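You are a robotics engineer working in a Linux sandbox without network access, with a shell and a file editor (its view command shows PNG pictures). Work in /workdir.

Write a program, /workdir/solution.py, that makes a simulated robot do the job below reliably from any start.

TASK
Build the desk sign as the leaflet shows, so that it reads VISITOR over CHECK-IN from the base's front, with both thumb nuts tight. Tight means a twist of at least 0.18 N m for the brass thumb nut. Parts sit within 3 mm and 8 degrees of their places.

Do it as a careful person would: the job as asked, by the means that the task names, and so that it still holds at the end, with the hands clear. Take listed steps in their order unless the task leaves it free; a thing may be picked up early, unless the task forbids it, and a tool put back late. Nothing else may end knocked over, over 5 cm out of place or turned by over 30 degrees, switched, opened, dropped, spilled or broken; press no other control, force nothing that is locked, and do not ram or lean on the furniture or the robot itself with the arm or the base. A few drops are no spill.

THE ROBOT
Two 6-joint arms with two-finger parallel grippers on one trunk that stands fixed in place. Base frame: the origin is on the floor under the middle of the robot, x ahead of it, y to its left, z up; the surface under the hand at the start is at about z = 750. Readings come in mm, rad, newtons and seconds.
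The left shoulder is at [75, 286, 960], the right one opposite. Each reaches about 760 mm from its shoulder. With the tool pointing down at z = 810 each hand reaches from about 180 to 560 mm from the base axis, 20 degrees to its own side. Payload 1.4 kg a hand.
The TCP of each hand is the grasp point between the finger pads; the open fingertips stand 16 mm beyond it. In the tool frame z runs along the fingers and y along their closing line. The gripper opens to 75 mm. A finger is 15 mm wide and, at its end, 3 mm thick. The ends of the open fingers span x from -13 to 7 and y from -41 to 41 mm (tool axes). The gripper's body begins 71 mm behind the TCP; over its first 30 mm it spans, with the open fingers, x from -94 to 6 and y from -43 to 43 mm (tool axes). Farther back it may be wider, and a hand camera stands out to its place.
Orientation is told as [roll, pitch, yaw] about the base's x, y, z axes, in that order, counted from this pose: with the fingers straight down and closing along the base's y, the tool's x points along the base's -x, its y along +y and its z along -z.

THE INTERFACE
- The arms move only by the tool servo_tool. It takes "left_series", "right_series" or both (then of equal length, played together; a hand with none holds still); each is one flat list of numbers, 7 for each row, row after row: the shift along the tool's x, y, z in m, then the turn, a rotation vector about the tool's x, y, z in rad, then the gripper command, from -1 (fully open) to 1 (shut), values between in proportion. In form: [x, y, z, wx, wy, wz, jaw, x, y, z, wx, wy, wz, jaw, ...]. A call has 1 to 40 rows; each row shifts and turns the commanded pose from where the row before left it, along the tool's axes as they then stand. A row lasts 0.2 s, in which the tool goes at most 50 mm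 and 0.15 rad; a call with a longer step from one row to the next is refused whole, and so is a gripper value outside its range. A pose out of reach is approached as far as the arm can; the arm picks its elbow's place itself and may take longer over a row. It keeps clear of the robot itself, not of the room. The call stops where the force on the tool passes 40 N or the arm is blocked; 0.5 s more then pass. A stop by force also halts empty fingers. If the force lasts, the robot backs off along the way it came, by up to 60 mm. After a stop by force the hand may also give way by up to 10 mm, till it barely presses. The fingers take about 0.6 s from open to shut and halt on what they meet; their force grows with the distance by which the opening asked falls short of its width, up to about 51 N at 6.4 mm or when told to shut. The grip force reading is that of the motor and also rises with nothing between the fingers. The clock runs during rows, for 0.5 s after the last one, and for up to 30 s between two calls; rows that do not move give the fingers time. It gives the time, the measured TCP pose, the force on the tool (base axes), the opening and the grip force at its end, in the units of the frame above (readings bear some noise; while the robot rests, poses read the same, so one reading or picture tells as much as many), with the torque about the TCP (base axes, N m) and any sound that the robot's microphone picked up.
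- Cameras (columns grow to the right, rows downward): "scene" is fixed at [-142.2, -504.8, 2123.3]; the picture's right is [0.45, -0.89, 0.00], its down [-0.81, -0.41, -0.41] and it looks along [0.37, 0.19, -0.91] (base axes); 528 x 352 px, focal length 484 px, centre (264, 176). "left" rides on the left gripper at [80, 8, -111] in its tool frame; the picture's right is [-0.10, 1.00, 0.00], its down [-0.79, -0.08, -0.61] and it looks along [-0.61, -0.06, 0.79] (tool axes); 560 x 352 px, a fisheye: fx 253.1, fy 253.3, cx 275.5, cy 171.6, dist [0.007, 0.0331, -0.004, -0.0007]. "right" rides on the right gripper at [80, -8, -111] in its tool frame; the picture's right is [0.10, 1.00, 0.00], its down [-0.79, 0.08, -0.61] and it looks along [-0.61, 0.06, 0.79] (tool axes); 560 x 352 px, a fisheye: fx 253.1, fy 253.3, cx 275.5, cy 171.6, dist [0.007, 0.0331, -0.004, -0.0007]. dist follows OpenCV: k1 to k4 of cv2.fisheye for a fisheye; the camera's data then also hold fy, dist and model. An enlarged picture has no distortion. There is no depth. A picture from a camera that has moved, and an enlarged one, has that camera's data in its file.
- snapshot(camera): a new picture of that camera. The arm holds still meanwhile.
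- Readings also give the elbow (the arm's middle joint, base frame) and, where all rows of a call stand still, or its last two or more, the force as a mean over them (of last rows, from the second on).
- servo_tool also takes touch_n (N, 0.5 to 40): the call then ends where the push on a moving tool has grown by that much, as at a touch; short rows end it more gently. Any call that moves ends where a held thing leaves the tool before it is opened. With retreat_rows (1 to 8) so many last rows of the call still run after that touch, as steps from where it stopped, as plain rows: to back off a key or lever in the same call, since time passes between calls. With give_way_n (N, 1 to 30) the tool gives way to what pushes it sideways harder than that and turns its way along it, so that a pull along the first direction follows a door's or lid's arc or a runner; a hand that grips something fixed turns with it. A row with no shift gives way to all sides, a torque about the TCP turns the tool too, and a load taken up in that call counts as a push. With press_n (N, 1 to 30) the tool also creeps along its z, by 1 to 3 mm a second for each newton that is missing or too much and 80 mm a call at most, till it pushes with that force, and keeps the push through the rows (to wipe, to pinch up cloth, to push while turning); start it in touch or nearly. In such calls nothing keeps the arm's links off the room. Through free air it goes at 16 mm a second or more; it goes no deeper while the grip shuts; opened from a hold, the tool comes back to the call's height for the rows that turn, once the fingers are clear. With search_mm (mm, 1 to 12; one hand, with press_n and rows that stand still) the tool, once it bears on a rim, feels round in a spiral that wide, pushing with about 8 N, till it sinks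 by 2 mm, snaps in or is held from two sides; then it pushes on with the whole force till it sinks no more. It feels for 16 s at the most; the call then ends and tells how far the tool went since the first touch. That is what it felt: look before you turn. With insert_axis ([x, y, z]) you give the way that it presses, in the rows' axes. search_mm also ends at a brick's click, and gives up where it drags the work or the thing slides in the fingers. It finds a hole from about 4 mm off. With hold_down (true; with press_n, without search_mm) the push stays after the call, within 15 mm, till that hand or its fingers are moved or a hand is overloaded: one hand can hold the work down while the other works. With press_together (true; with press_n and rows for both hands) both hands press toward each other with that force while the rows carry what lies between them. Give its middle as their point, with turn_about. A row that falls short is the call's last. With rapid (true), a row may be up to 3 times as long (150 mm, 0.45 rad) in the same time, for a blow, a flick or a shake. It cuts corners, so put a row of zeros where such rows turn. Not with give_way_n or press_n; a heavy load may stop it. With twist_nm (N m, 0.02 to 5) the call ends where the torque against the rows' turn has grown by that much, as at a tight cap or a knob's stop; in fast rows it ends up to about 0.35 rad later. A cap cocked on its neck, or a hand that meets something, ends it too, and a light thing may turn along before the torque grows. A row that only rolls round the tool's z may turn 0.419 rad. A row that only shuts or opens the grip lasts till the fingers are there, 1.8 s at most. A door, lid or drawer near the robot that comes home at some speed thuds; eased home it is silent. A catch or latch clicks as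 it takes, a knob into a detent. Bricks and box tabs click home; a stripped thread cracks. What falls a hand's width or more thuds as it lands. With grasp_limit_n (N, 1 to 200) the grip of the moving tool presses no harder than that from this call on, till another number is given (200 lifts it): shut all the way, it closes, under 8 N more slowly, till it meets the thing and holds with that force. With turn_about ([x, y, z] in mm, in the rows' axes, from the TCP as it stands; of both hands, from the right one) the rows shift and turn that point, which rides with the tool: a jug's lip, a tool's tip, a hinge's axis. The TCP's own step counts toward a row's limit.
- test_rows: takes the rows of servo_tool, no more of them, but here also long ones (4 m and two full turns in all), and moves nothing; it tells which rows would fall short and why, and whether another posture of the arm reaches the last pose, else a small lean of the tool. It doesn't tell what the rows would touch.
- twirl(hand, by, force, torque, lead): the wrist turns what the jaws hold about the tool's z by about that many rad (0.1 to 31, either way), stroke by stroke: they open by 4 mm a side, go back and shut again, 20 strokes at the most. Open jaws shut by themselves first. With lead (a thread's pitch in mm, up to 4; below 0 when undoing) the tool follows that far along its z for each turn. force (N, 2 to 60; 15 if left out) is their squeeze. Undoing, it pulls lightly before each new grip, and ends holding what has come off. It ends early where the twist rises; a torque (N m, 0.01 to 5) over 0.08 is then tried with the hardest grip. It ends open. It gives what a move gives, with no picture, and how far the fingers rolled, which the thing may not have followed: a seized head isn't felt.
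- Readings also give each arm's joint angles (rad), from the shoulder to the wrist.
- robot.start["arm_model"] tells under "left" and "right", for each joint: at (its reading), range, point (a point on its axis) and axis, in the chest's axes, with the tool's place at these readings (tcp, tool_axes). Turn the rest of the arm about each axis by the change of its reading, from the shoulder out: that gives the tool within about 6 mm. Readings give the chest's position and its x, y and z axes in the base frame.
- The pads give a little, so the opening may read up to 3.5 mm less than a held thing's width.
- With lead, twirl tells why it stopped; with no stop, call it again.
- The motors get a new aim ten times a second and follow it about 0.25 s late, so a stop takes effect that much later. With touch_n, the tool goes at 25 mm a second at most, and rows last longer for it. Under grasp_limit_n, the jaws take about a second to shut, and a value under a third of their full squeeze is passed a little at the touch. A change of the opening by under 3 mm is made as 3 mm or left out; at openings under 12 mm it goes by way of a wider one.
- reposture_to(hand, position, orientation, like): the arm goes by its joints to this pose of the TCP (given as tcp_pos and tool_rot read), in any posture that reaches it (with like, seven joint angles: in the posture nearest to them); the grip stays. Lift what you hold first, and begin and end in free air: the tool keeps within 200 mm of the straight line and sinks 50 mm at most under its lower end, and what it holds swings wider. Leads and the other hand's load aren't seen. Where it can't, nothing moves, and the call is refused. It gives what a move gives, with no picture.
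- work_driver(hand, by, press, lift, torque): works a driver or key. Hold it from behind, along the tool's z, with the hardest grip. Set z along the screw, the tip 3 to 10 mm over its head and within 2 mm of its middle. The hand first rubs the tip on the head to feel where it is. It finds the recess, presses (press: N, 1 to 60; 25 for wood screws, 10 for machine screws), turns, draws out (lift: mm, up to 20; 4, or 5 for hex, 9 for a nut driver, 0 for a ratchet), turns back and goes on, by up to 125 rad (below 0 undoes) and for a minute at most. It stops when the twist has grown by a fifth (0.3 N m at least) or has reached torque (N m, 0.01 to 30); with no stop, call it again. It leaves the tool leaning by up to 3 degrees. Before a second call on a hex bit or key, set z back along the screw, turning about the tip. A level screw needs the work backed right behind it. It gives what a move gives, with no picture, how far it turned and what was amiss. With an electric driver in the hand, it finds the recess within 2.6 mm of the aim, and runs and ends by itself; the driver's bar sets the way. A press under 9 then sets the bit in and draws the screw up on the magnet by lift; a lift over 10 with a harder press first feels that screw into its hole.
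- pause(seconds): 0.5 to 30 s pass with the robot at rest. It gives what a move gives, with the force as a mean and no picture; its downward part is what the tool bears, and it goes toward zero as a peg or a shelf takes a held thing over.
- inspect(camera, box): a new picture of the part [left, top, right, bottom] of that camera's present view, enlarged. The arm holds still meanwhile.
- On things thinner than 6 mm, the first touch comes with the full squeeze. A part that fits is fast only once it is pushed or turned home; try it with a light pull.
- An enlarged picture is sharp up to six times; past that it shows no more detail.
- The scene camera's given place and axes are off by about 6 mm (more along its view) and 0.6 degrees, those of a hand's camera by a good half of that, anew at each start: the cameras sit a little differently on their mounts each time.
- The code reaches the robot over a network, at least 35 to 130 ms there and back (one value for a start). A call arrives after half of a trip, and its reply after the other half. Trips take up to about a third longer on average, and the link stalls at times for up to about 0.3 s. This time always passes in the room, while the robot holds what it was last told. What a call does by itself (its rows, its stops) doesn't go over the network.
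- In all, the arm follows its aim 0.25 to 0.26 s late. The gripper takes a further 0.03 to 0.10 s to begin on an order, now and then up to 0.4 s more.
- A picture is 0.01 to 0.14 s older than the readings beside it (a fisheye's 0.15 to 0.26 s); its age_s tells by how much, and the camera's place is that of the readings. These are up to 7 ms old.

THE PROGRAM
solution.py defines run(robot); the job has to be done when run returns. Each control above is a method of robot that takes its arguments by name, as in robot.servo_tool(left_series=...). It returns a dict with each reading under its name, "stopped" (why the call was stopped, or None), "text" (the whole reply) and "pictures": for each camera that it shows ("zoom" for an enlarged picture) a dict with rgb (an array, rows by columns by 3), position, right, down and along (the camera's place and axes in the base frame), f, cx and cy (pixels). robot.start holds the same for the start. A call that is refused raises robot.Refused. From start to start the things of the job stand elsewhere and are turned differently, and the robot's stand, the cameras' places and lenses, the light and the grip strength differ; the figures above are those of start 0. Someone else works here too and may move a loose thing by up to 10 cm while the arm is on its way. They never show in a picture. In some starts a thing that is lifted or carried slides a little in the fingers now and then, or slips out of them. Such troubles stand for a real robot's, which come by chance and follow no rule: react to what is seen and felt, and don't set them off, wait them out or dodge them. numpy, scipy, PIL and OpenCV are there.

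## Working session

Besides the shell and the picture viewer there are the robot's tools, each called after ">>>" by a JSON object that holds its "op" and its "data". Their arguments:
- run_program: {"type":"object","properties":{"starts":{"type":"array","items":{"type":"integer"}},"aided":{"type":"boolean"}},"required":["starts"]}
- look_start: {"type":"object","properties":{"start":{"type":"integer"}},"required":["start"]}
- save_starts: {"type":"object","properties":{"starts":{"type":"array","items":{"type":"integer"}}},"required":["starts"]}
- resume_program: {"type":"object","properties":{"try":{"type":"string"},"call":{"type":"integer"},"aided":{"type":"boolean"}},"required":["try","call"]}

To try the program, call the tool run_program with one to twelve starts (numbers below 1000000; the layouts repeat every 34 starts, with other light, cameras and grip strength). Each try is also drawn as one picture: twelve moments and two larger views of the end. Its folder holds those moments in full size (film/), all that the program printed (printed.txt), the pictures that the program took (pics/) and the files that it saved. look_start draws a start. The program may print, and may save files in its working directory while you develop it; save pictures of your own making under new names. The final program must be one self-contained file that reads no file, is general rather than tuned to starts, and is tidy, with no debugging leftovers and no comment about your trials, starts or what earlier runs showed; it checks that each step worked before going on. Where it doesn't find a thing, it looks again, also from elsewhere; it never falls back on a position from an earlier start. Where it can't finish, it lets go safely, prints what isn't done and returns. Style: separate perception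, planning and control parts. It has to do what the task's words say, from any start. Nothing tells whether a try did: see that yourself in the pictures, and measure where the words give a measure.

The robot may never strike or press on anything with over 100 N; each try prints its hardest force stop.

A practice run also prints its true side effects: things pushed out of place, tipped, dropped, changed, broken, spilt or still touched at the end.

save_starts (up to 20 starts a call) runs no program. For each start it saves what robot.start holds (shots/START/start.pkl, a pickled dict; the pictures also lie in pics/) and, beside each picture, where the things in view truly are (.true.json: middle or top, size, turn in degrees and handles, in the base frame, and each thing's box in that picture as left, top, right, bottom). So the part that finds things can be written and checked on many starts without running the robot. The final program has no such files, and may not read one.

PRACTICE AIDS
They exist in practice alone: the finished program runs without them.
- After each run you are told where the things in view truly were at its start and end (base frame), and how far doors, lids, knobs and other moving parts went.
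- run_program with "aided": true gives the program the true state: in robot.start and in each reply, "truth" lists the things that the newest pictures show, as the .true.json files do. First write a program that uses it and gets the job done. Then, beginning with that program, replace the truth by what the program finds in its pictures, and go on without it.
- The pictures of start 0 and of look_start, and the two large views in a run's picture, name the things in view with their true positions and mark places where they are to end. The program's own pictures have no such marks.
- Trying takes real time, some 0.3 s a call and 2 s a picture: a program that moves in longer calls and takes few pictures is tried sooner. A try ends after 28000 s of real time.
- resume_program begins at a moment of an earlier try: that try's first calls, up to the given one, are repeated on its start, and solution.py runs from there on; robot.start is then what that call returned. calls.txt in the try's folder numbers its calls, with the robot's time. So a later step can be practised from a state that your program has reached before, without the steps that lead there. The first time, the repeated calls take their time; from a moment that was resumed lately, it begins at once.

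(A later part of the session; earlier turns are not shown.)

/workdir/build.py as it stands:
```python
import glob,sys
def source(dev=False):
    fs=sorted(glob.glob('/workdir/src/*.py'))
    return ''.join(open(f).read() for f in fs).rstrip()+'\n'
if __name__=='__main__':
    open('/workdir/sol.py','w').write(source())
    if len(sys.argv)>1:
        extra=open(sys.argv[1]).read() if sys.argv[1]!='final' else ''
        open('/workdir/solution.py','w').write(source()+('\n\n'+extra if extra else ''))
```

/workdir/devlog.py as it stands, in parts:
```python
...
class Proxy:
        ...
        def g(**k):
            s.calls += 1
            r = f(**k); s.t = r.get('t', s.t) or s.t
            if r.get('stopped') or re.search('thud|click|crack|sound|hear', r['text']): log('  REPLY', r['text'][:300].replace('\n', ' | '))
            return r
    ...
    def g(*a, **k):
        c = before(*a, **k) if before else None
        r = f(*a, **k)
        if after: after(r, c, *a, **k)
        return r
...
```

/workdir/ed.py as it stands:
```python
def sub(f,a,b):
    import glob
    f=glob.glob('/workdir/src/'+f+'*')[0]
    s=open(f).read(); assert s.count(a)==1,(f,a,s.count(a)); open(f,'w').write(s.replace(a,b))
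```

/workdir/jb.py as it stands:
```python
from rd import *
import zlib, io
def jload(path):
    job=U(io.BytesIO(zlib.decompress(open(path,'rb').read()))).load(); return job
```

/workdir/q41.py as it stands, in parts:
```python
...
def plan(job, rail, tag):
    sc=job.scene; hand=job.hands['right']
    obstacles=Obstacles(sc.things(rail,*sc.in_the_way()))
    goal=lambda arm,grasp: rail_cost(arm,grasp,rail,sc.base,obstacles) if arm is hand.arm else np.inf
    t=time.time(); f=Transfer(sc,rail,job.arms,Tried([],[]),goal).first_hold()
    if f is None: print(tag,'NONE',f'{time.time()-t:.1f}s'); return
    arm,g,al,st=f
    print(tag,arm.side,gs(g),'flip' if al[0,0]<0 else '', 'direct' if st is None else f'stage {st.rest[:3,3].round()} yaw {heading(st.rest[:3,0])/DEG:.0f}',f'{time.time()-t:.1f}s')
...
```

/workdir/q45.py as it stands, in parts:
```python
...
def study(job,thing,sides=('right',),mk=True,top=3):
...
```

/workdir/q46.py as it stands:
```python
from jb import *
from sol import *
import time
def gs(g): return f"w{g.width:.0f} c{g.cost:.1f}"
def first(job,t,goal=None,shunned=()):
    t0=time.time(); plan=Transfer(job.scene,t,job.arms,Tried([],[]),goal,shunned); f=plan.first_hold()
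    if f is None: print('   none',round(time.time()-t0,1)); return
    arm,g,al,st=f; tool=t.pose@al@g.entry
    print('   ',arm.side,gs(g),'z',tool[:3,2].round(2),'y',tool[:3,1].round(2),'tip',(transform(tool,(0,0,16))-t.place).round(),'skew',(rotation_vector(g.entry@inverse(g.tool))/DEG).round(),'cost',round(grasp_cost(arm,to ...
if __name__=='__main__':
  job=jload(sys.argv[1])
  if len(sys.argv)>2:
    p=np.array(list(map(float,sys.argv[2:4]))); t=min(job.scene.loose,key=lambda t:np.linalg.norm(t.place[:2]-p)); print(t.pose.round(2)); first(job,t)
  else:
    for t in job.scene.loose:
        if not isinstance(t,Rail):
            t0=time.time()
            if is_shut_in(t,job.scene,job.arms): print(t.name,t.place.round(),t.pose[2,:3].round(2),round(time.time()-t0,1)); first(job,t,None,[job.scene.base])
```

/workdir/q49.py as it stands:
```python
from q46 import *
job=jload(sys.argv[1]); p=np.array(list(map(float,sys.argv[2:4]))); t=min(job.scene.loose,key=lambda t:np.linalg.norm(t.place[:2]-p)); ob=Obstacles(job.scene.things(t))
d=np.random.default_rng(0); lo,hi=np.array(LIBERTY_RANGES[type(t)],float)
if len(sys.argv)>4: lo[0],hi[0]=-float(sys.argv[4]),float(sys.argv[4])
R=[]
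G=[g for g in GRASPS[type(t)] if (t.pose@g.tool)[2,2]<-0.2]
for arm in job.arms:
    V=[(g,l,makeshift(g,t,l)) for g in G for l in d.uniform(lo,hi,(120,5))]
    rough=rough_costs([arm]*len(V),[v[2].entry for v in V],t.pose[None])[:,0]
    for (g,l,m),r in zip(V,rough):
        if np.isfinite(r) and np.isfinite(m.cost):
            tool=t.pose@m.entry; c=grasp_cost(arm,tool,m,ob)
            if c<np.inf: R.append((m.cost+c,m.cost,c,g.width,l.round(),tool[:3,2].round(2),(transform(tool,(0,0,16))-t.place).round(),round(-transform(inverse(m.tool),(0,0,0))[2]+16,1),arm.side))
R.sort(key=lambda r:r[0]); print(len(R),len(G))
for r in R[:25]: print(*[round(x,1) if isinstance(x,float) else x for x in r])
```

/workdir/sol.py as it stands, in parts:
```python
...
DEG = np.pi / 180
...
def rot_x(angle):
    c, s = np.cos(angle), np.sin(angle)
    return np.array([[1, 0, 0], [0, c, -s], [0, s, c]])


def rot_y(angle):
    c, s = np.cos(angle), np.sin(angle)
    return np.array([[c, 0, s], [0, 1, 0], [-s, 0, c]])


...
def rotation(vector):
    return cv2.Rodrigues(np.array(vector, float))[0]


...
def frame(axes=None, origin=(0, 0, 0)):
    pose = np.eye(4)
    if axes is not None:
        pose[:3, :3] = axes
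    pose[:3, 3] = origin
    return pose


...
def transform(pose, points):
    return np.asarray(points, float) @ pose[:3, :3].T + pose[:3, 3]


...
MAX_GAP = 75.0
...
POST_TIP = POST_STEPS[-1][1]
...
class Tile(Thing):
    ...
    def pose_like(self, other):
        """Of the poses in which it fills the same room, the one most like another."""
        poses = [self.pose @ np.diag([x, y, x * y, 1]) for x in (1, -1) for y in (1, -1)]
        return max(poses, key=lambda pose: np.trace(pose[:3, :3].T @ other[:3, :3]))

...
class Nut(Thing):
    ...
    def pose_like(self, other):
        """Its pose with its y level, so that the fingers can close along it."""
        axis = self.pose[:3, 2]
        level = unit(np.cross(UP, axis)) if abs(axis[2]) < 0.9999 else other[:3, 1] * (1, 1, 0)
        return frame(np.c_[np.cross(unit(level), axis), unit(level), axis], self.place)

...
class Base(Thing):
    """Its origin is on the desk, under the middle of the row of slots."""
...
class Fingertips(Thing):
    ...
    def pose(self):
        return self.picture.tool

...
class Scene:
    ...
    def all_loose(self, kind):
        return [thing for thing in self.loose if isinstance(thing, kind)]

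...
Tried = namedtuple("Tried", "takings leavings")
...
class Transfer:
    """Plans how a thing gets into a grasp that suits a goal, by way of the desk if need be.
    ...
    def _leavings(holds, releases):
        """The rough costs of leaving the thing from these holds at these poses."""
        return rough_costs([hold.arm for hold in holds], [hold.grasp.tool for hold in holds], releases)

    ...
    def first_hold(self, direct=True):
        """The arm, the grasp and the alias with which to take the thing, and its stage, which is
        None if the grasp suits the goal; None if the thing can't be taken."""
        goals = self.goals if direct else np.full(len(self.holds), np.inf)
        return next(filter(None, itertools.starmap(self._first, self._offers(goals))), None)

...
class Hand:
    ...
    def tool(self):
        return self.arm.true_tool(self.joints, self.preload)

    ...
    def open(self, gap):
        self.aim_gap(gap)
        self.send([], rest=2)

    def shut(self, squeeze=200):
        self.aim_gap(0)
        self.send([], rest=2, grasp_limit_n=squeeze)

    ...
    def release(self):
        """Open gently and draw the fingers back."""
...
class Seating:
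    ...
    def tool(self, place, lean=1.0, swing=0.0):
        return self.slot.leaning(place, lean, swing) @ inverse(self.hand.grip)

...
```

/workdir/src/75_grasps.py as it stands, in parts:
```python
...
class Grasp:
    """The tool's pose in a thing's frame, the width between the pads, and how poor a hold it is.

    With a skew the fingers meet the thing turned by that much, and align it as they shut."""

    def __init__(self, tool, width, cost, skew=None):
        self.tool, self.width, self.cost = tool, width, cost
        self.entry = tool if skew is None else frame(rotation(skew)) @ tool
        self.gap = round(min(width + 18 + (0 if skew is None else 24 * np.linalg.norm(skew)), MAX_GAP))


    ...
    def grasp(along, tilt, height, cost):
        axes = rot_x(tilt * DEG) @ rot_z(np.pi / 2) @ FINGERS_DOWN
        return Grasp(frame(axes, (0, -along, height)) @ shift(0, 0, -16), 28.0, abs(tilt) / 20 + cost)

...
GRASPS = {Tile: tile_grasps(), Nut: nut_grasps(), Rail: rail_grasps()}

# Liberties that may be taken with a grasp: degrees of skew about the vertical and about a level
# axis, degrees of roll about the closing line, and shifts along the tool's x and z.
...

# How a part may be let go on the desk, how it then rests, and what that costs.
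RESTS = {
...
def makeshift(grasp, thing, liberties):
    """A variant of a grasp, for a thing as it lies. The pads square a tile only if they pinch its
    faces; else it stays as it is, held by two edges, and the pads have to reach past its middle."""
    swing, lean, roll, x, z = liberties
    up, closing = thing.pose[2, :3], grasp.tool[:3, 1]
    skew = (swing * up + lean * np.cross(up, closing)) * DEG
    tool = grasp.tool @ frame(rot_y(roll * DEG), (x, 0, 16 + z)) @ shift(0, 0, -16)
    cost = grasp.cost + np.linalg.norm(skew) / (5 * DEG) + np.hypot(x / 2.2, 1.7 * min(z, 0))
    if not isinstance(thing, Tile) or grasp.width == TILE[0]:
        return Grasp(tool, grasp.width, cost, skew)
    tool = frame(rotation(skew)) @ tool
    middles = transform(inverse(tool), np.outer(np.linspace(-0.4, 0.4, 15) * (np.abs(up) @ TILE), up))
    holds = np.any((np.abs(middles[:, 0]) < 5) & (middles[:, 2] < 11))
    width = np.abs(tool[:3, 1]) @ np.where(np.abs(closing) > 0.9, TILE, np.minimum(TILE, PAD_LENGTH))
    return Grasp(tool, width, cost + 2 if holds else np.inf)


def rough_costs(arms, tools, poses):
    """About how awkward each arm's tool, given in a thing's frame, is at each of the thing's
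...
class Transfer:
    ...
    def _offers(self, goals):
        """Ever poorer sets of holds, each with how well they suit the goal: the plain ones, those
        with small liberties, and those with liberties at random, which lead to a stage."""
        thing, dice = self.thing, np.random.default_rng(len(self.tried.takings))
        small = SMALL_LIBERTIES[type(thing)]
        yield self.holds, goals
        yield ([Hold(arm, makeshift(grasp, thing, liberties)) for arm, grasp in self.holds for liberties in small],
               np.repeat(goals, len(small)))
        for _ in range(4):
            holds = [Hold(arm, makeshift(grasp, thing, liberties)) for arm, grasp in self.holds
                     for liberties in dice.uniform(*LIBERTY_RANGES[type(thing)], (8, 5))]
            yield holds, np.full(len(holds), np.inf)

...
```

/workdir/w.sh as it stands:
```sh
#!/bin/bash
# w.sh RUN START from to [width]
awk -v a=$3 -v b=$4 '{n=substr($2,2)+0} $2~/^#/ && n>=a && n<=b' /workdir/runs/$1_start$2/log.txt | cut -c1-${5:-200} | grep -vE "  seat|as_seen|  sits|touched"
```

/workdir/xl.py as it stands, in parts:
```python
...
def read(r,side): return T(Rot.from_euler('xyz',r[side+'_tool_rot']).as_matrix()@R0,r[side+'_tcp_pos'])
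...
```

```bash
cd /workdir && python - <<'E'
from ed import sub
sub('75','''    With a skew the fingers meet the thing turned by that much, and align it as they shut."""

    def __init__(self, tool, width, cost, skew=None):
        self.tool, self.width, self.cost = tool, width, cost
        self.entry = tool if skew is None else frame(rotation(skew)) @ tool
        self.gap = round(min(width + 18 + (0 if skew is None else 24 * np.linalg.norm(skew)), MAX_GAP))
''','''    With a skew the fingers meet the thing turned by that much, and align it as they shut."""

    def __init__(self, tool, width, cost, skew=None, narrowing=0.0):
        self.tool, self.width, self.cost = tool, width, cost
        self.entry = tool if skew is None else frame(rotation(skew)) @ tool
        self.gap = round(min(width + 18 - narrowing + (0 if skew is None else 24 * np.linalg.norm(skew)), MAX_GAP))
''')
s=open('src/75_grasps.py').read()
a=s.index('# Liberties that may'); b=s.index('# How a part may be let go')
s=s[:a]+'''# What may be changed in a grasp: skews about the vertical and about a level axis and a roll about the
# closing line, in degrees; shifts along the tool's x and z, and how much less the fingers open.
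Liberties = namedtuple("Liberties", "swing lean roll x z narrowing", defaults=[0] * 6)
SMALL_LIBERTIES = {
    Tile: [*map(Liberties, (-28, -14, 14, 28)), Liberties(lean=-8), Liberties(lean=8), Liberties(narrowing=8)],
    Nut: [*map(Liberties, (-10, 10)), Liberties(narrowing=8),
          *(Liberties(x=x, z=z) for x, z in ((-4.5, 0), (4.5, 0), (0, -2.5), (-3.5, -2.5), (3.5, -2.5)))],
    Rail: [*(Liberties(lean=lean) for lean in (-10, -5, 5, 10)), Liberties(narrowing=8)]}
LIBERTY_RANGES = {Tile: (Liberties(-32, -14, -5, -2), Liberties(32, 14, 5, 2, 3, 10)),
                  Nut: (Liberties(-10, -8, -5, -5, -2.5), Liberties(10, 8, 5, 5, 0, 11)),
                  Rail: (Liberties(-5, -12, -10, -5), Liberties(5, 12, 10, 5, 2, 10))}

'''+s[b:]
open('src/75_grasps.py','w').write(s)
sub('75','swing, lean, roll, x, z = liberties','swing, lean, roll, x, z, narrowing = liberties')
sub('75','np.hypot(x / 2.2, 1.7 * min(z, 0))','np.hypot(x / 2.2, 1.7 * min(z, 0)) + narrowing / 3')
sub('75','return Grasp(tool, grasp.width, cost, skew)','return Grasp(tool, grasp.width, cost, skew, narrowing)')
sub('75','return Grasp(tool, width, cost + 2 if holds else np.inf)','return Grasp(tool, width, cost + 2 if holds else np.inf, None, narrowing)')
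sub('75','(8, 5))]','(8, 6))]')
E
python build.py; ls runs/042_start129/job*.pkl | tr '\n' ' ' | sed 's#runs/042_start129/##g'; sed -i 's/(120,5)/(60,6)/' q49.py; sed -i 's/(16,5)/(16,6)/' q48.py; python - <<'E'
s=open('/workdir/q49.py').read()
s=s.replace("G=[g for g in GRASPS[type(t)] if (t.pose@g.tool)[2,2]<-0.2]","G=GRASPS[type(t)]; AL=t.pose@np.array(t.aliases)")
s=s.replace("rough=rough_costs([arm]*len(V),[v[2].entry for v in V],t.pose[None])[:,0]\n    for (g,l,m),r in zip(V,rough):\n        if np.isfinite(r) and np.isfinite(m.cost):\n            tool=t.pose@m.entry;","rough=rough_costs([arm]*len(V),[v[2].entry for v in V],AL)\n    for r_,c_ in np.argwhere(np.isfinite(rough)):\n        g,l,m=V[r_]\n        if np.isfinite(m.cost):\n            tool=AL[c_]@m.entry;")
s=s.replace("(60,6)","(32,6)").replace("R[:25]","R[:12]")
open('/workdir/q49.py','w').write(s)
E
python q49.py runs/042_start129/job0837.pkl 299 -67;  python q49.py runs/042_start129/job0058.pkl 299 -67
```

```text
job0046.pkl job0058.pkl job0128.pkl job0167.pkl job0214.pkl job0256.pkl job0283.pkl job0322.pkl job0348.pkl job0373.pkl job0421.pkl job0459.pkl job0483.pkl job0506.pkl job0545.pkl job0566.pkl job0605.pkl job0659.pkl job0695.pkl job0722.pkl job0831.pkl job0837.pkl job0851.pkl job0857.pkl job0868.pkl job0874.pkl job0885.pkl job0963.pkl 194 114
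6.4 3.9 2.6 25.4 [ 2.  3.  1.  1. -1.  2.] [ 0.07 -0.16 -0.98] [ 0. -2. -5.] 5.2 right
7.0 4.4 2.6 25.4 [-7.  2.  3. -0. -1.  0.] [ 0.09 -0.18 -0.98] [ 0. -1. -5.] 4.9 right
7.2 4.9 2.4 25.4 [ 4.  1.  1.  1. -1.  1.] [ 0.02 -0.47 -0.88] [ 0. -2. -2.] 2.8 right
7.4 5.3 2.1 25.4 [-6.  4.  1.  1. -1.  1.] [ 0.12 -0.14 -0.98] [ 0. -2. -3.] 2.9 right
7.9 5.4 2.6 25.4 [ 4.  5.  5.  1. -2.  1.] [ 0.08 -0.38 -0.92] [ 0. -2. -4.] 4.3 right
7.9 4.9 3.0 25.4 [ 2.  2.  1. -0. -2.  2.] [ 0.05 -0.48 -0.88] [ 0. -1. -4.] 4.4 right
8.0 4.8 3.2 25.4 [ 7. -2.  1. -1. -0.  2.] [ 0.13 -0.71 -0.69] [ 0. -2. -3.] 3.2 left
8.0 4.9 3.1 25.4 [ 4.  1.  1.  1. -1.  1.] [ 0.07 -0.46 -0.88] [ 1. -2. -2.] 2.8 right
8.0 4.6 3.5 25.4 [-1. -1. -2. -1. -0.  7.] [ 0.   -0.44 -0.9 ] [-0. -2. -5.] 5.6 right
8.3 6.0 2.3 25.4 [ 3.  6. -1.  2. -2.  2.] [ 0.13 -0.12 -0.98] [ 0. -3. -4.] 4.2 right
8.4 5.4 3.0 25.4 [ 4.  5.  5.  1. -2.  1.] [ 0.1  -0.36 -0.93] [ 1. -2. -4.] 4.3 right
8.4 6.6 1.8 25.4 [-0.  2. -1. -1. -0. 10.] [ 0.08 -0.13 -0.99] [ 0. -0. -3.] 3.4 right
157 114
6.4 3.9 2.5 25.4 [ 2.  3.  1.  1. -1.  2.] [ 0.07 -0.17 -0.98] [ 0. -2. -5.] 5.2 right
6.9 3.2 3.7 25.4 [-1. -2.  3. -1. -1.  1.] [ 0.17 -0.67 -0.72] [ 1. -4. -3.] 5.0 left
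7.0 3.2 3.7 25.4 [-1. -2.  3. -1. -1.  1.] [ 0.05 -0.7  -0.71] [ 0. -4. -3.] 5.0 left
7.0 4.4 2.6 25.4 [-7.  2.  3. -0. -1.  0.] [ 0.09 -0.18 -0.98] [ 0. -1. -5.] 4.9 right
7.1 5.5 1.6 25.4 [ 1.  0.  0. -3. -1.  0.] [ 0.08  0.03 -1.  ] [ 1.  3. -2.] 2.1 right
7.2 4.9 2.4 25.4 [ 4.  1.  1.  1. -1.  1.] [ 0.03 -0.47 -0.88] [ 0. -2. -2.] 2.8 right
7.3 5.5 1.9 25.4 [ 2.  2. -5. -5. -1.  3.] [ 0.08 -0.06 -1.  ] [ 1.  3. -5.] 5.1 right
7.8 6.4 1.4 25.4 [-1.  4.  1. -4. -1.  2.] [ 0.15  0.   -0.99] [ 1.  3. -2.] 2.4 right
7.9 4.9 3.0 25.4 [ 2.  2.  1. -0. -2.  2.] [ 0.06 -0.48 -0.87] [ 0. -1. -4.] 4.4 right
8.0 4.8 3.2 25.4 [ 7. -2.  1. -1. -0.  2.] [ 0.14 -0.72 -0.68] [ 0. -2. -3.] 3.2 left
8.0 4.6 3.4 25.4 [-1. -1. -2. -1. -0.  7.] [ 0.01 -0.44 -0.9 ] [ 0. -2. -5.] 5.6 right
8.0 5.5 2.6 25.4 [-5. -2.  2. -3. -0.  1.] [ 0.1  -0.01 -1.  ] [ 1.  2. -3.] 2.9 right
```

```bash
cd /workdir && cat src/85_skills.py
```

```text
# ======================================================================================
# Control: fitting the parts
# ======================================================================================

NO_FORCE = np.zeros(3)


class Seating:
    """Puts the held tile into a slot. Its leading corner goes in where there is room, is
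    pushed into the slot's corner, and stays there while the tile is raised upright."""

    HIGH, OVER = (4.0, 7.0, 50.0), (3.2, 4.0)

    def __init__(self, hand, host, index, scene):
        self.hand, self.host, self.scene = hand, host, scene
        self.tries = {Slot(host, index, side): 0 for side in (-1, 1)}
        self.choose_side()

    def choose_side(self):
        """Lean to the side that has failed less often, or else to the handier one."""
        obstacles = Obstacles(self.scene.things(self.hand.held))
        costs = {slot: slot.cost(self.hand.arm, self.hand.grasp, obstacles, 0.0) + 50 * count
                 for slot, count in self.tries.items()}
        self.slot = min(costs, key=costs.get)
        if np.isinf(costs[self.slot]):
            raise Trouble("the tile has turned in the fingers")

    def tool(self, place, lean=1.0, swing=0.0):
        return self.slot.leaning(place, lean, swing) @ inverse(self.hand.grip)

    def felt(self):
        return self.slot.place_of(self.hand.tool @ self.hand.grip)

    def push(self, *stages, pace=4.0):
        """Stages are the force toward the corner, the leading corner's place, lean and swing."""
        self.hand.push([(self.tool(*pose), -self.slot.direction(force)) for force, *pose in stages],
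                       transform(self.hand.grip, self.slot.lead), pace)

    def measure(self):
        around = transform(self.host.pose, self.slot.rim + box_corners((-24, -60, 0), (24, 16, 0)))
        picture = self.hand.measure([self.scene.base], around)
        self.slot.host = self.scene.as_seen(self.host, picture)
        return picture

    def touch_down(self):
        """Set the tile on the rim. A picture tells least along its line of sight, so the tile
        is taken to be where, on that line, it touches."""
        self.hand.line(self.tool((*self.OVER, 12)), pace=10)
        self.hand.line(self.tool((*self.OVER, 3)), pace=4)
        self.hand.trim(self.tool((*self.OVER, 3)), 1.8, 1)
        self.push((NO_FORCE, (*self.OVER, -4.5), 1.0), pace=3)
        eye, pose = self.measure().eye, self.hand.held.pose
        poses = [shift(*step * unit(transform(pose, self.slot.lead) - eye)) @ pose
                 for step in np.arange(-5, 5, 0.1)]
        places = np.array([self.slot.place_of(pose) for pose in poses])
        depths = ((SLOT_SIZE - places[:, :2]) * np.tan([TILT_ACROSS, TILT_ALONG])).min(1)
        touching = places[:, 2] < -depths * np.all(places[:, :2] > 0, axis=1)
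        if touching.any() and not touching[0]:
            self.hand.grip = inverse(self.hand.tool) @ poses[touching.argmax()]

    def slide_in(self):
        """Whether the tile goes down to the slot's floor."""
        if np.abs(self.felt() - (*self.OVER, -2)).max() > 7:
            return False
        corner = (0.4, 0.2, min(self.felt()[2], -1.8) - 0.3)
        self.push(((3, 3, 4), corner, 1.0))
        if np.any(self.felt()[:2] > (1.6, 1.4)):
            self.push(((4.5, 4.5, 3), corner, 1.0))
        if np.any(self.felt()[:2] < (-3.5, -4.5)):
            return False
        self.push(((2.3, 2.3, 4), (0.7, 0.3, -4.5), 0.8), ((1.7, 1.7, 5.5), (0.5, 0.3, -6), 0.55),
                  ((1.5, 1.5, 7), (0.3, 0.2, -7), 0.3), pace=5)
        if self.felt()[2] > -5.5:
            self.push(*(((0, 0.5, 6), (0.6, 0.3, -7), 0.3, swing * DEG) for swing in (3, -3, 0)), pace=2.5)
        if self.felt()[2] > -4.5:
            return False
        self.push(((0, 0, 5), (0.5, 0.5, -7), 0.0), pace=6)
        return self.felt()[2] < -5.5

    def run(self):
        for _ in range(4):
            self.measure()
            side = self.slot.side
            self.choose_side()
            if self.slot.side != side:
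                self.hand.line(self.tool(self.HIGH))
                self.measure()
            self.touch_down()
            if self.slide_in():
                return
            self.tries[self.slot] += 1
            self.hand.relax()
            self.hand.line(raised(self.hand.tool, 18), pace=6)
            self.hand.line(self.tool(self.HIGH))
        raise Trouble("the tile doesn't go into its slot")


class Mounting:
    """Puts the held rail over the posts: at each step of theirs first the hole near the hand,
    then the far one."""

    def __init__(self, hand, scene):
        self.hand, self.scene, self.base = hand, scene, scene.base

    def tool(self, near, far, offset=(0, 0), swing=0.0):
        """The tool's pose with the holes at these heights."""
        axes = rot_z(swing / (2 * POST_Y)) @ rot_x((far - near) / (2 * POST_Y))
        hole = frame(axes, (offset[0], offset[1] - POST_Y, near))
        return self.base.pose @ hole @ shift(0, POST_Y, 0) @ inverse(self.hand.grip)

    def beside(self, height):
        return self.tool(POST_TIP + height, POST_TIP + height + 2, (-30, 0))

    def felt(self):
        """The places of the near hole and of the far one, from the feet of their posts."""
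        holes = np.c_[Base.posts, (0, 0)]
        return transform(inverse(self.base.pose) @ self.hand.tool @ self.hand.grip, holes) - holes

    def push(self, tools, force=NO_FORCE):
        self.hand.push([(tool, self.base.pose[:3, :3] @ force) for tool in tools],
                       transform(self.hand.grip, (0, -60, 0)), 3)

    def near_drops(self, level):
        """Whether the near hole goes over the step that ends at this height. The rail slopes, so
        that the step's rim dips into the hole and guides it while the rail is drawn along."""
        slope = 24 if level == POST_TIP else 13
        for aside in (0, 1.2, -1.2, 2.4, -2.4):
            def tool(height, along):
                return self.tool(level + height, level + height + slope, (aside, along))

            self.hand.line(tool(4, -1.5), pace=8)
            self.hand.trim(tool(4, -1.5))
            self.push([tool(-5, -1.5)])
            for along, force in ((1.0, (0, 2.5, -1)), (-1.0, (0, -2.5, -1))):
                if self.felt()[0, 2] > level - 2.5:
                    self.push([tool(-5, along)], force)
            if self.felt()[0, 2] < level - 2.5:
                return True
            self.hand.relax()
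        return False

    def far_drops(self, level):
        """Whether the far hole goes over that step too, as it is swung to and fro."""
        self.push([self.tool(level - 6, level + 7), self.tool(level - 6, level - 9)])
        for width, along in ((8, 0), (12, 1), (15, -1)):
            self.push([self.tool(level - 6, level - 9, (0, along), swing) for swing in (width, -width, 0)])
            if self.felt()[1, 2] < level - 8.5:
                break
        return self.felt()[1, 2] < level - 4 and abs(self.felt()[1, 0]) < 10

    def lift_off(self):
        """Level the rail and draw it off the posts."""
        self.hand.relax()
        level = self.felt()[:, 2].max()
        self.hand.line(self.tool(level, level), self.tool(POST_TIP + 12, POST_TIP + 14), pace=6)

    def run(self):
        seat = self.hand.held.seat
        for _ in range(3):
            self.hand.line(self.beside(10))
            self.base = self.scene.as_seen(self.scene.base, self.hand.measure([]))
            if all(self.near_drops(top) and self.far_drops(top) for _, top in POST_STEPS[::-1] if top > seat):
                self.hand.line(self.tool(seat + 1, seat + 1), pace=6)
                self.push([self.tool(seat - 1, seat - 1)], -2 * UP)
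                if np.all(self.felt()[:, 2] - seat < (5, 6)):
                    return
            self.lift_off()
        raise Trouble("the rail doesn't go over the posts")


class AtPost:
    """Work at the tip of one post."""

    def __init__(self, hand, post, scene):
        self.hand, self.post, self.scene = hand, post, scene
        self.tip = transform(scene.base.pose, (*post, POST_TIP))

    @property
    def shank(self):
        return self.tip + box_corners((-9, -9, -85), (9, 9, 0))

    def find_tip(self, picture):
        self.tip = transform(self.scene.as_seen(self.scene.base, picture).pose, (*self.post, POST_TIP))


class Threading(AtPost):
    """Puts the held thumb nut on a post and gives it its first turn."""

    @property
    def yaws(self):
        if not np.isfinite(nut_cost(self.hand.arm, self.hand.grasp, self.tip)):
            raise Trouble("the nut has turned in the fingers")
        return starting_yaws(self.hand.arm, self.tip, self.hand.grasp.tool)

    def tool(self, height, yaw):
        """The tool's pose with the nut's collar that high over the post's tip."""
        return frame(rot_z(yaw), self.tip + (height - NUT_COLLAR[1]) * UP) @ inverse(self.hand.grip)

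    def felt(self):
        """The nut's collar from the post's tip."""
        return transform(self.hand.tool @ self.hand.grip, NUT_COLLAR[1] * UP) - self.tip

    def push(self, height, yaws, force, pace):
        self.hand.push([(self.tool(height, yaw), -force * UP) for yaw in yaws], self.hand.grip[:3, 3], pace)

    def run(self):
        hand = self.hand
        for _ in range(4):
            hand.line(self.tool(NUT_HOVER, self.yaws[0]))
            self.find_tip(hand.measure([], self.shank))
            yaws = self.yaws
            hand.line(self.tool(3, yaws[0]), pace=4)
            hand.trim(self.tool(3, yaws[0]), 0.7, 4)
            self.push(-6, yaws[:1], 0, 3)
            self.push(-9, yaws[:1], 2, 3)
            self.push(self.felt()[2] - 0.5, yaws, 3, FAST)
            if self.felt()[2] < -3 and np.linalg.norm(self.felt()[:2]) < 5:
                return
            hand.relax()
            hand.line(self.tool(3, yaws[-1]), pace=4)
            hand.follow([hand.posture_for(self.tool(3, yaw)) for yaw in yaws[::-1]], dwell=0)
        raise Trouble("the nut doesn't go on its post")


class Screwing(AtPost):
    """Screws a started thumb nut down, stroke by stroke, and tightens it."""

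    OPEN, LIGHT_SQUEEZE, WHOLE_WAY = 50.0, 22.0, 9 * 2 * np.pi
    SEATING_TWIST, TIGHT_TWIST, FULL_TWIST, TIGHTENING_LEAD = 0.08, 0.24, 0.3, 3.4 * DEG

    def __init__(self, hand, post, scene, nut):
        super().__init__(hand, post, scene)
        self.nut, self.hold = nut, turning_tool(hand.arm, self.tip)
        self.yaws = stroke_yaws(hand.arm, self.tip, self.hold, TURNING_HEIGHTS)
        self.friction = 0.0

    def tool(self, yaw):
        return frame(rot_z(yaw), self.tip + (NUT_SEAT - POST_TIP) * UP) @ self.hold

    def above(self):
        """A pose over the nut from which the fingers can come down around it."""
        for yaw in self.yaws:
            if distance := leeway(self.hand.arm, self.tool(yaw), backed, APPROACHES[1:]):
                return backed(self.tool(yaw), distance)
        raise Trouble("the nut is out of reach")

    @property
    def yaw(self):
        middle = self.yaws.mean()
        return middle + heading(rot_z(-middle) @ -self.hand.tool[:3, 0])

    @property
    def twist(self):
        """The torque that the nut bears."""
        return self.hand.twist - self.friction

    def go_back(self, yaw):
        """Let the nut go and turn the open fingers to a yaw."""
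        self.hand.open(self.OPEN)
        self.hand.relax()
        yaws = np.linspace(self.yaw, yaw, int(abs(yaw - self.yaw) / (8 * DEG)) + 2)
        self.hand.follow([self.hand.posture_for(self.tool(yaw)) for yaw in yaws], dwell=0)

    def regrip(self, yaw, squeeze):
        self.go_back(yaw)
        self.hand.shut(squeeze)
        if abs(self.hand.gap - 2 * NUT_HEAD[0]) > 4:
            raise Trouble("the nut is not on its post", self.nut)

    def turn(self, yaws):
        self.hand.push([(self.tool(yaw), -UP) for yaw in yaws], np.zeros(3), FAST)

    def feel_friction(self):
        """The twist that is read in a stroke with open fingers."""
        self.go_back(self.yaws[0])
        twists = []
        for part in np.array_split(self.yaws[1:], 7):
            self.turn(part)
            twists.append(self.hand.twist)
        return np.mean(twists)

    def run_down(self):
        """One stroke with a grip that slips at a light twist; whether the nut met the rail. Then
        the twist grows, or the fingers roll off the nut's middle."""
        self.regrip(self.yaws[0], self.LIGHT_SQUEEZE)
        for part in np.array_split(self.yaws[1:], 4):
            try:
                self.turn(part)
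            except Slip:
                return True
            aside = np.linalg.norm(difference(self.tool(self.yaw), self.hand.tool)[3:5])
            if self.twist > self.SEATING_TWIST or aside > 7 or self.hand.gap < 2 * NUT_HEAD[0] - 2:
                return True
        return False

    def tighten(self):
        """Turn on with the full grip; whether the nut has borne a twist that makes it tight. The
        wrist's command leads the nut by a fixed angle, which bounds the twist."""
        self.regrip(self.yaws[len(self.yaws) // 4], 200)
        twists = [0.0] * 4
        while np.mean(twists[-4:]) < self.FULL_TWIST and len(twists) < 50 and self.yaw > self.yaws[-2]:
            self.turn([self.yaw - self.TIGHTENING_LEAD])
            twists.append(self.twist)
            if len(twists) > 16 and np.mean(twists[-4:]) < self.SEATING_TWIST / 2:
                break
        return np.mean(twists[-4:]) > self.TIGHT_TWIST

    def run(self):
        self.find_tip(self.hand.look())
        self.hand.line(self.tool(self.yaw), pace=8)
        self.friction = self.feel_friction()
        strokes = int(self.WHOLE_WAY / np.ptp(self.yaws))
        for stroke in range(2 * strokes):
            if (self.run_down() or stroke >= strokes) and self.tighten():
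                return
        raise Trouble("the nut doesn't get tight")
```

```bash
cd /workdir && python - <<'E'
from ed import sub
sub('75','''    Tile: [(np.eye(3), np.eye(3), 0.0),
''','''    Tile: [(np.eye(3), np.eye(3), 0.0), (rot_x(np.pi), rot_x(np.pi), 9.0),
''')
sub('75','''    Nut: [(np.eye(3), np.eye(3), 0.0),
''','''    Nut: [(np.eye(3), np.eye(3), 0.0), (rot_y(np.pi), rot_y(np.pi), 6.0),
''')
E
python build.py; python q46.py runs/042_start129/job0837.pkl 299 -67;  python q46.py runs/042_start129/job0058.pkl 299 -67; python - <<'E'
from q46 import *
job=jload('runs/042_start129/job0837.pkl'); t=job.scene.all_loose(Nut)[0]; tip=transform(job.scene.base.pose,(*Base.posts[1],POST_TIP))
goal=functools.lru_cache(maxsize=None)(functools.partial(nut_cost,tip=tip))
for k in range(5):
    t0=time.time(); plan=Transfer(job.scene,t,job.arms,Tried([],[]),goal); arm,g,al,st=plan.first_hold(); tool=t.pose@al@g.entry
    print(arm.side,gs(g),tool[:3,2].round(2),st and (st.rest[:3,3].round(),st.rest[2,:3].round(1),st.release[2,:3].round(1)),round(time.time()-t0,1))
    if st is None: break
    t.pose=st.rest; t.pose=t.pose_like(t.pose)
E
./w.sh 042 131 725 775 190 | grep -v " now \|REPLY\|mount"; ./w.sh 042 46 745 800 190 | grep -v " now \|REPLY\|mount"
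```

```text
[[ -0.03   1.     0.01 299.35]
 [  0.95   0.03  -0.3  -66.87]
 [ -0.3    0.    -0.95 761.32]
 [  0.     0.     0.     1.  ]]
    right w25 c2.5 z [ 0.05 -0.13 -0.99] y [-0.97  0.21 -0.08] tip [ 0. -1. -3.] skew [0. 0. 0.] cost 2.1 stage (array([412., -92., 758.]), array([-0.,  0., -1.])) 0.6
[[ -0.05   1.     0.02 298.58]
 [  0.95   0.05  -0.31 -67.89]
 [ -0.31   0.    -0.95 761.37]
 [  0.     0.     0.     1.  ]]
    right w25 c2.5 z [ 0.02 -0.47 -0.88] y [-1.   -0.05  0.  ] tip [ 0. -1. -3.] skew [0. 0. 0.] cost 2.5 stage (array([ 184., -560.,  758.]), array([-0.,  0., -1.])) 0.4
right w25 c2.5 [ 0.05 -0.13 -0.99] (array([412., -92., 758.]), array([-0.,  0., -1.]), array([-0.,  0., -1.])) 4.2
right w25 c2.5 [ 0.  0. -1.] (array([412., -92., 758.]), array([-0.,  0., -1.]), array([-0.,  0., -1.])) 3.2
right w25 c2.5 [ 0. -0. -1.] (array([412., -92., 758.]), array([-0.,  0., -1.]), array([-0.,  0., -1.])) 3.1
right w25 c2.5 [ 0. -0. -1.] (array([412., -92., 758.]), array([-0.,  0., -1.]), array([-0.,  0., -1.])) 3.5
right w25 c2.5 [ 0. -0. -1.] (array([412., -92., 758.]), array([-0.,  0., -1.]), array([-0.,  0., -1.])) 2.9
 1476.6 #725  pick right Rail@[ 403 -200  764] [ 402.9 -200.2  764.1] z[ 0. -0.  1.] yaw-0 w28 z[ 0.  0. -1.] tip[   0. -115.   -6.] c0.0
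 1484.2 #727   confirm Rail@[ 406 -200  764] fit 0.93 [ 0.   0.  -0.2  2.6 -0.3 -0.2] OK 1
 1492.3 #732 STEP recover
 1498.4 #736  search Rail [ 404.   -198.78  797.26]
 1498.4 #736  survey
 1503.8 #748   in hand fit 0.85 (tool axes) [-0.1 -0.2  0.1  2.3 -0.1 -0.1]
 1503.8 #748   held gap 27.3
 1506.3 #749 STEP recover
 1512.8 #753  search Rail [ 353.88 -188.79  911.34]
 1512.8 #753  survey
 1588.4 #799 STEP put_rail False
```

```bash
cd /workdir && python - <<'E'
from q46 import *
job=jload('runs/042_start129/job0837.pkl'); t=job.scene.all_loose(Nut)[0]; tip=transform(job.scene.base.pose,(*Base.posts[1],POST_TIP))
goal=functools.lru_cache(maxsize=None)(functools.partial(nut_cost,tip=tip))
b0=Transfer._best
def b(s,holds,takings,leavings,onward,goals):
    r=b0(s,holds,takings,leavings,onward,goals); print('   best',len(holds),np.isfinite(onward).sum(),np.isfinite(leavings).sum(),'any' if goals is None else np.isfinite(goals).sum(),round(r[0],1), np.isfinite((takings[:,None]+leavings+onward)).sum()); return r
Transfer._best=b
for k in range(2):
    t0=time.time(); plan=Transfer(job.scene,t,job.arms,Tried([],[]),goal); arm,g,al,st=plan.first_hold(); tool=t.pose@al@g.entry
    print(arm.side,gs(g),tool[:3,2].round(2),st and (st.rest[:3,3].round(),st.rest[2,:3].round(1),st.release[2,:3].round(1)),round(time.time()-t0,1))
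    if st is None: break
    t.pose=st.rest; t.pose=t.pose_like(t.pose)
from q45 import study
study(job,t,('right','left'),mk=False,top=2)
E
```

```text
   best 4 1130 255 24 inf 0
   best 4 1886 255 46 inf 0
   best 4 1886 255 46 inf 0
   best 4 2400 253 any 27.1 253
right w25 c2.5 [ 0.05 -0.13 -0.99] (array([412., -92., 758.]), array([-0.,  0., -1.]), array([-0.,  0., -1.])) 3.7
   best 9 1130 626 24 inf 0
   best 9 1886 626 46 inf 0
   best 9 1886 626 46 inf 0
   best 9 2400 624 any 25.8 624
right w25 c2.5 [ 0.  0. -1.] (array([412., -92., 758.]), array([-0.,  0., -1.]), array([-0.,  0., -1.])) 3.3
OK 55
     4.50 right w25 z[ 0. -0. -1.] x[-0.5   0.87 -0.  ] tip[ 0.  0. -4.] c2.5 [ 0.43  0.78  1.61  0.78 -0.02  1.46]
     4.50 right w25 z[ 0. -0. -1.] x[-0.26  0.97 -0.  ] tip[ 0.  0. -4.] c2.5 [ 0.44  0.75  1.68  0.75 -0.02  1.73]
at Base 73
     0.01 right w25 z[ 0.62  0.17 -0.77] x[-0.74 -0.2  -0.64] tip[ 1.  0. -3.] c2.5 [ 0.6   0.52  2.27 -0.29 -0.23  0.25]
     0.01 left w25 z[ 0.62  0.17 -0.77] x[-0.74 -0.2  -0.64] tip[ 1.  0. -3.] c2.5 [-0.97  1.04  1.18  0.7   0.62 -1.13]
at Cradle 8
     -1.47 right w25 z[-0.    0.64 -0.77] x[-0.    0.77  0.64] tip[ 0.  1. -3.] c2.5 [0.18 0.79 1.98 0.26 0.66 1.78]
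     -1.79 right w25 z[-0.17  0.62 -0.77] x[-0.2   0.74  0.64] tip[-0.  1. -3.] c2.5 [0.18 0.92 1.68 0.64 0.67 1.44]
at Rail 56
     0.50 right w25 z[ 0. -0. -1.] x[ 0.87 -0.5   0.  ] tip[ 0.  0. -6.] c1.0 [ 0.64  0.72  1.74  0.72 -0.02 -2.  ]
     0.50 left w25 z[ 0. -0. -1.] x[0.97 0.26 0.  ] tip[ 0.  0. -6.] c1.0 [-0.9   1.19  0.83  1.17 -0.03  1.99]
at Tray 50
     -3.74 right w25 z[ 0.38 -0.66 -0.64] x[-0.32  0.56 -0.77] tip[ 1. -2. -5.] c1.0 [ 0.79  0.97  1.41  1.09 -0.85  1.95]
     -3.74 right w25 z[ 0.74 -0.2  -0.64] x[-0.62  0.17 -0.77] tip[ 3. -1. -5.] c1.0 [ 0.76  0.6   2.19 -0.18 -0.73  0.8 ]
at desk 471
     2.00 right w25 z[ 0. -0. -1.] x[-0.5   0.87 -0.  ] tip[ 0.  0. -6.] c1.0 [ 0.43  0.79  1.61  0.77 -0.02  1.46]
     2.00 right w25 z[ 0. -0. -1.] x[-0.26  0.97 -0.  ] tip[ 0.  0. -6.] c1.0 [ 0.44  0.75  1.68  0.74 -0.02  1.73]
bend 53
     -0.04 left w25 z[-0.15 -0.09 -0.98] x[ 0.85  0.49 -0.17] tip[-1. -1. -9.] c0.0 [-0.85  1.37  0.47  1.39 -0.2   1.78]
     -0.05 left w25 z[-0.24 -0.24 -0.94] x[ 0.66  0.66 -0.34] tip[-2. -2. -9.] c0.0 [-0.79  1.37  0.47  1.35 -0.38  1.57]
far 637
     -9.00 right w25 z[-0.24 -0.24 -0.94] x[-0.66 -0.66  0.34] tip[-2. -2. -9.] c0.0 [ 0.59   nan   nan   nan -0.09 -0.21]
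     -9.00 right w25 z[-0.3  -0.17 -0.94] x[-0.81 -0.47  0.34] tip[-2. -1. -9.] c0.0 [ 0.54   nan   nan   nan -0.02 -0.01]
joint3 12
     0.02 right w25 z[-0.34 -0.   -0.94] x[-0.94  0.    0.34] tip[-2.  0. -9.] c0.0 [0.44 1.36 0.61 1.52 0.12 0.39]
     0.01 right w25 z[-0.17 -0.3  -0.94] x[-0.47 -0.81  0.34] tip[-1. -2. -9.] c0.0 [ 0.64  1.37  0.6   1.53 -0.16 -0.41]
joint5 455
     0.04 left w25 z[-0.22 -0.84 -0.5 ] x[-0.13 -0.48  0.87] tip[-1. -3. -4.] c1.0 [-0.5   1.19  1.46  0.16 -1.02 -2.02]
     0.03 left w25 z[-0.22 -0.84 -0.5 ] x[-0.13 -0.48  0.87] tip[-1. -5. -6.] c0.0 [-0.5   1.2   1.45  0.14 -1.02 -2.03]
links 2
     0.00 right w25 z[ 0.15 -0.09 -0.98] x[ 0.85 -0.49  0.17] tip[ 0. -0. -3.] c2.5 [ 0.71  0.69  1.83  0.59 -0.18 -1.93]
     0.00 right w25 z[ 0.12 -0.12 -0.98] x[ 0.7  -0.7   0.17] tip[ 0. -0. -3.] c2.5 [ 0.72  0.76  1.71  0.7  -0.19 -1.66]
```

```bash
cd /workdir && python - <<'E'
from ed import sub
sub('75','''        leavings, goals = self._leavings(holds, self.releases), self.goals
        for _ in range(3):''','''        leavings, goals, nearer = self._leavings(holds, self.releases), self.goals, False
        for _ in range(3):''')
sub('75','''            useful = np.argsort(onward)[:min(np.isfinite(onward).sum(), 150)]
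''','''            onward, nearer = np.where(nearer, np.inf, onward), nearer | np.isfinite(onward)
            useful = np.argsort(onward)[:min(np.isfinite(onward).sum(), 150)]
''')
E
python build.py; cat > q51.py <<'E'
from q46 import *
def chain(job,t,goal,quiet=False,n=6):
    tried=Tried([],[]); out=[]
    for k in range(n):
        t0=time.time(); plan=Transfer(job.scene,t,job.arms,tried,goal); f=plan.first_hold()
        if f is None: out.append('NONE'); break
        arm,g,al,st=f; tool=t.pose@al@g.entry; tried.takings.append(tool)
        out.append(f"{arm.side[0]} {gs(g)} z{tool[2,2]:.1f}"+(f" ->{st.rest[:2,3].round()}{st.rest[2,:3].round(1)}" if st else ' GOAL')+f' {time.time()-t0:.0f}s')
        if st is None: break
        tried.leavings.append(st.release@g.tool); t.pose=st.rest
        if isinstance(t,Nut): t.pose=t.pose_like(t.pose)
    else: out.append('LOOP')
    return out
if __name__=='__main__':
    job=jload('runs/042_start129/job0837.pkl'); t=job.scene.all_loose(Nut)[0]; tip=transform(job.scene.base.pose,(*Base.posts[1],POST_TIP))
    goal=functools.lru_cache(maxsize=None)(functools.partial(nut_cost,tip=tip))
    print(*chain(job,t,goal),sep='\n')
E
python q51.py
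```

```text
r w25 c2.5 z-1.0 ->[412. -92.][-0.  0. -1.] 5s
r w25 c2.5 z-1.0 ->[412. -92.][-0.  0. -1.] 4s
r w25 c2.5 z-1.0 ->[412. -92.][-0.  0. -1.] 5s
r w25 c2.5 z-1.0 ->[412. -92.][-0.  0. -1.] 4s
r w25 c2.5 z-1.0 ->[412. -92.][-0.  0. -1.] 4s
r w25 c2.5 z-1.0 ->[472. -92.][-0.  0. -1.] 4s
LOOP
```

```bash
cd /workdir && python - <<'E'
from q46 import *
job=jload('runs/042_start129/job0837.pkl'); t=job.scene.all_loose(Nut)[0]; tip=transform(job.scene.base.pose,(*Base.posts[1],POST_TIP))
goal=functools.lru_cache(maxsize=None)(functools.partial(nut_cost,tip=tip))
b0=Transfer._best
def b(s,holds,takings,leavings,onward,goals):
    r=b0(s,holds,takings,leavings,onward,goals)
    kinds=Counter((round(np.arccos(st.release[2,2])/DEG),round(np.arccos(st.rest[2,2])/DEG)) for st,o in zip(s.stages,onward) if np.isfinite(o))
    print('   best',len(holds),dict(kinds),'any' if goals is None else sorted(Counter(round(np.arccos(-h.grasp.tool[2,2])/DEG) for h,g in zip(s.holds,goals) if np.isfinite(g)).items()),round(r[0],1)); return r
Transfer._best=b
plan=Transfer(job.scene,t,job.arms,Tried([],[]),goal); arm,g,al,st=plan.first_hold()
E
```

```text
   best 4 {(0, 0): 240, (15, 0): 480, (55, 47): 410} [(0, 3), (10, 9), (20, 6), (30, 6)] inf
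   best 4 {(0, 0): 240, (15, 0): 480, (55, 47): 470, (90, 90): 348, (104, 90): 348} [(0, 6), (10, 12), (20, 8), (30, 8), (40, 8), (50, 4)] inf
   best 4 {(0, 0): 240, (15, 0): 480, (55, 47): 480, (90, 90): 480, (104, 90): 480} [(10, 3), (20, 3), (30, 6), (40, 9), (50, 12), (60, 12), (70, 12), (80, 12), (90, 24), (100, 12), (110, 12), (120, 12), (130, 12), (140, 6)] inf
   best 4 {(0, 0): 240, (180, 180): 240, (15, 0): 480, (55, 47): 480, (90, 90): 480, (104, 90): 480} any 27.1
```

```bash
cd /workdir && python - <<'E'
from ed import sub
sub('75','''            useful = np.argsort(onward)[:min(np.isfinite(onward).sum(), 150)]
''','''            useful = np.argsort(onward)[np.unique((np.linspace(0, 1, 250)**3 * np.isfinite(onward).sum()).astype(int))[:-1]]
''')
E
python build.py; python q51.py
```

```text
r w25 c2.5 z-1.0 ->[412. -92.][-0.  0. -1.] 5s
r w25 c2.5 z-1.0 ->[412. -92.][-0.  0. -1.] 6s
r w25 c2.5 z-1.0 ->[412. -92.][-0.  0. -1.] 7s
r w25 c2.5 z-1.0 ->[412. -92.][-0.  0. -1.] 7s
r w25 c2.5 z-1.0 ->[412. -92.][-0.  0. -1.] 7s
r w25 c2.5 z-1.0 ->[472. -92.][-0.  0. -1.] 7s
LOOP
```

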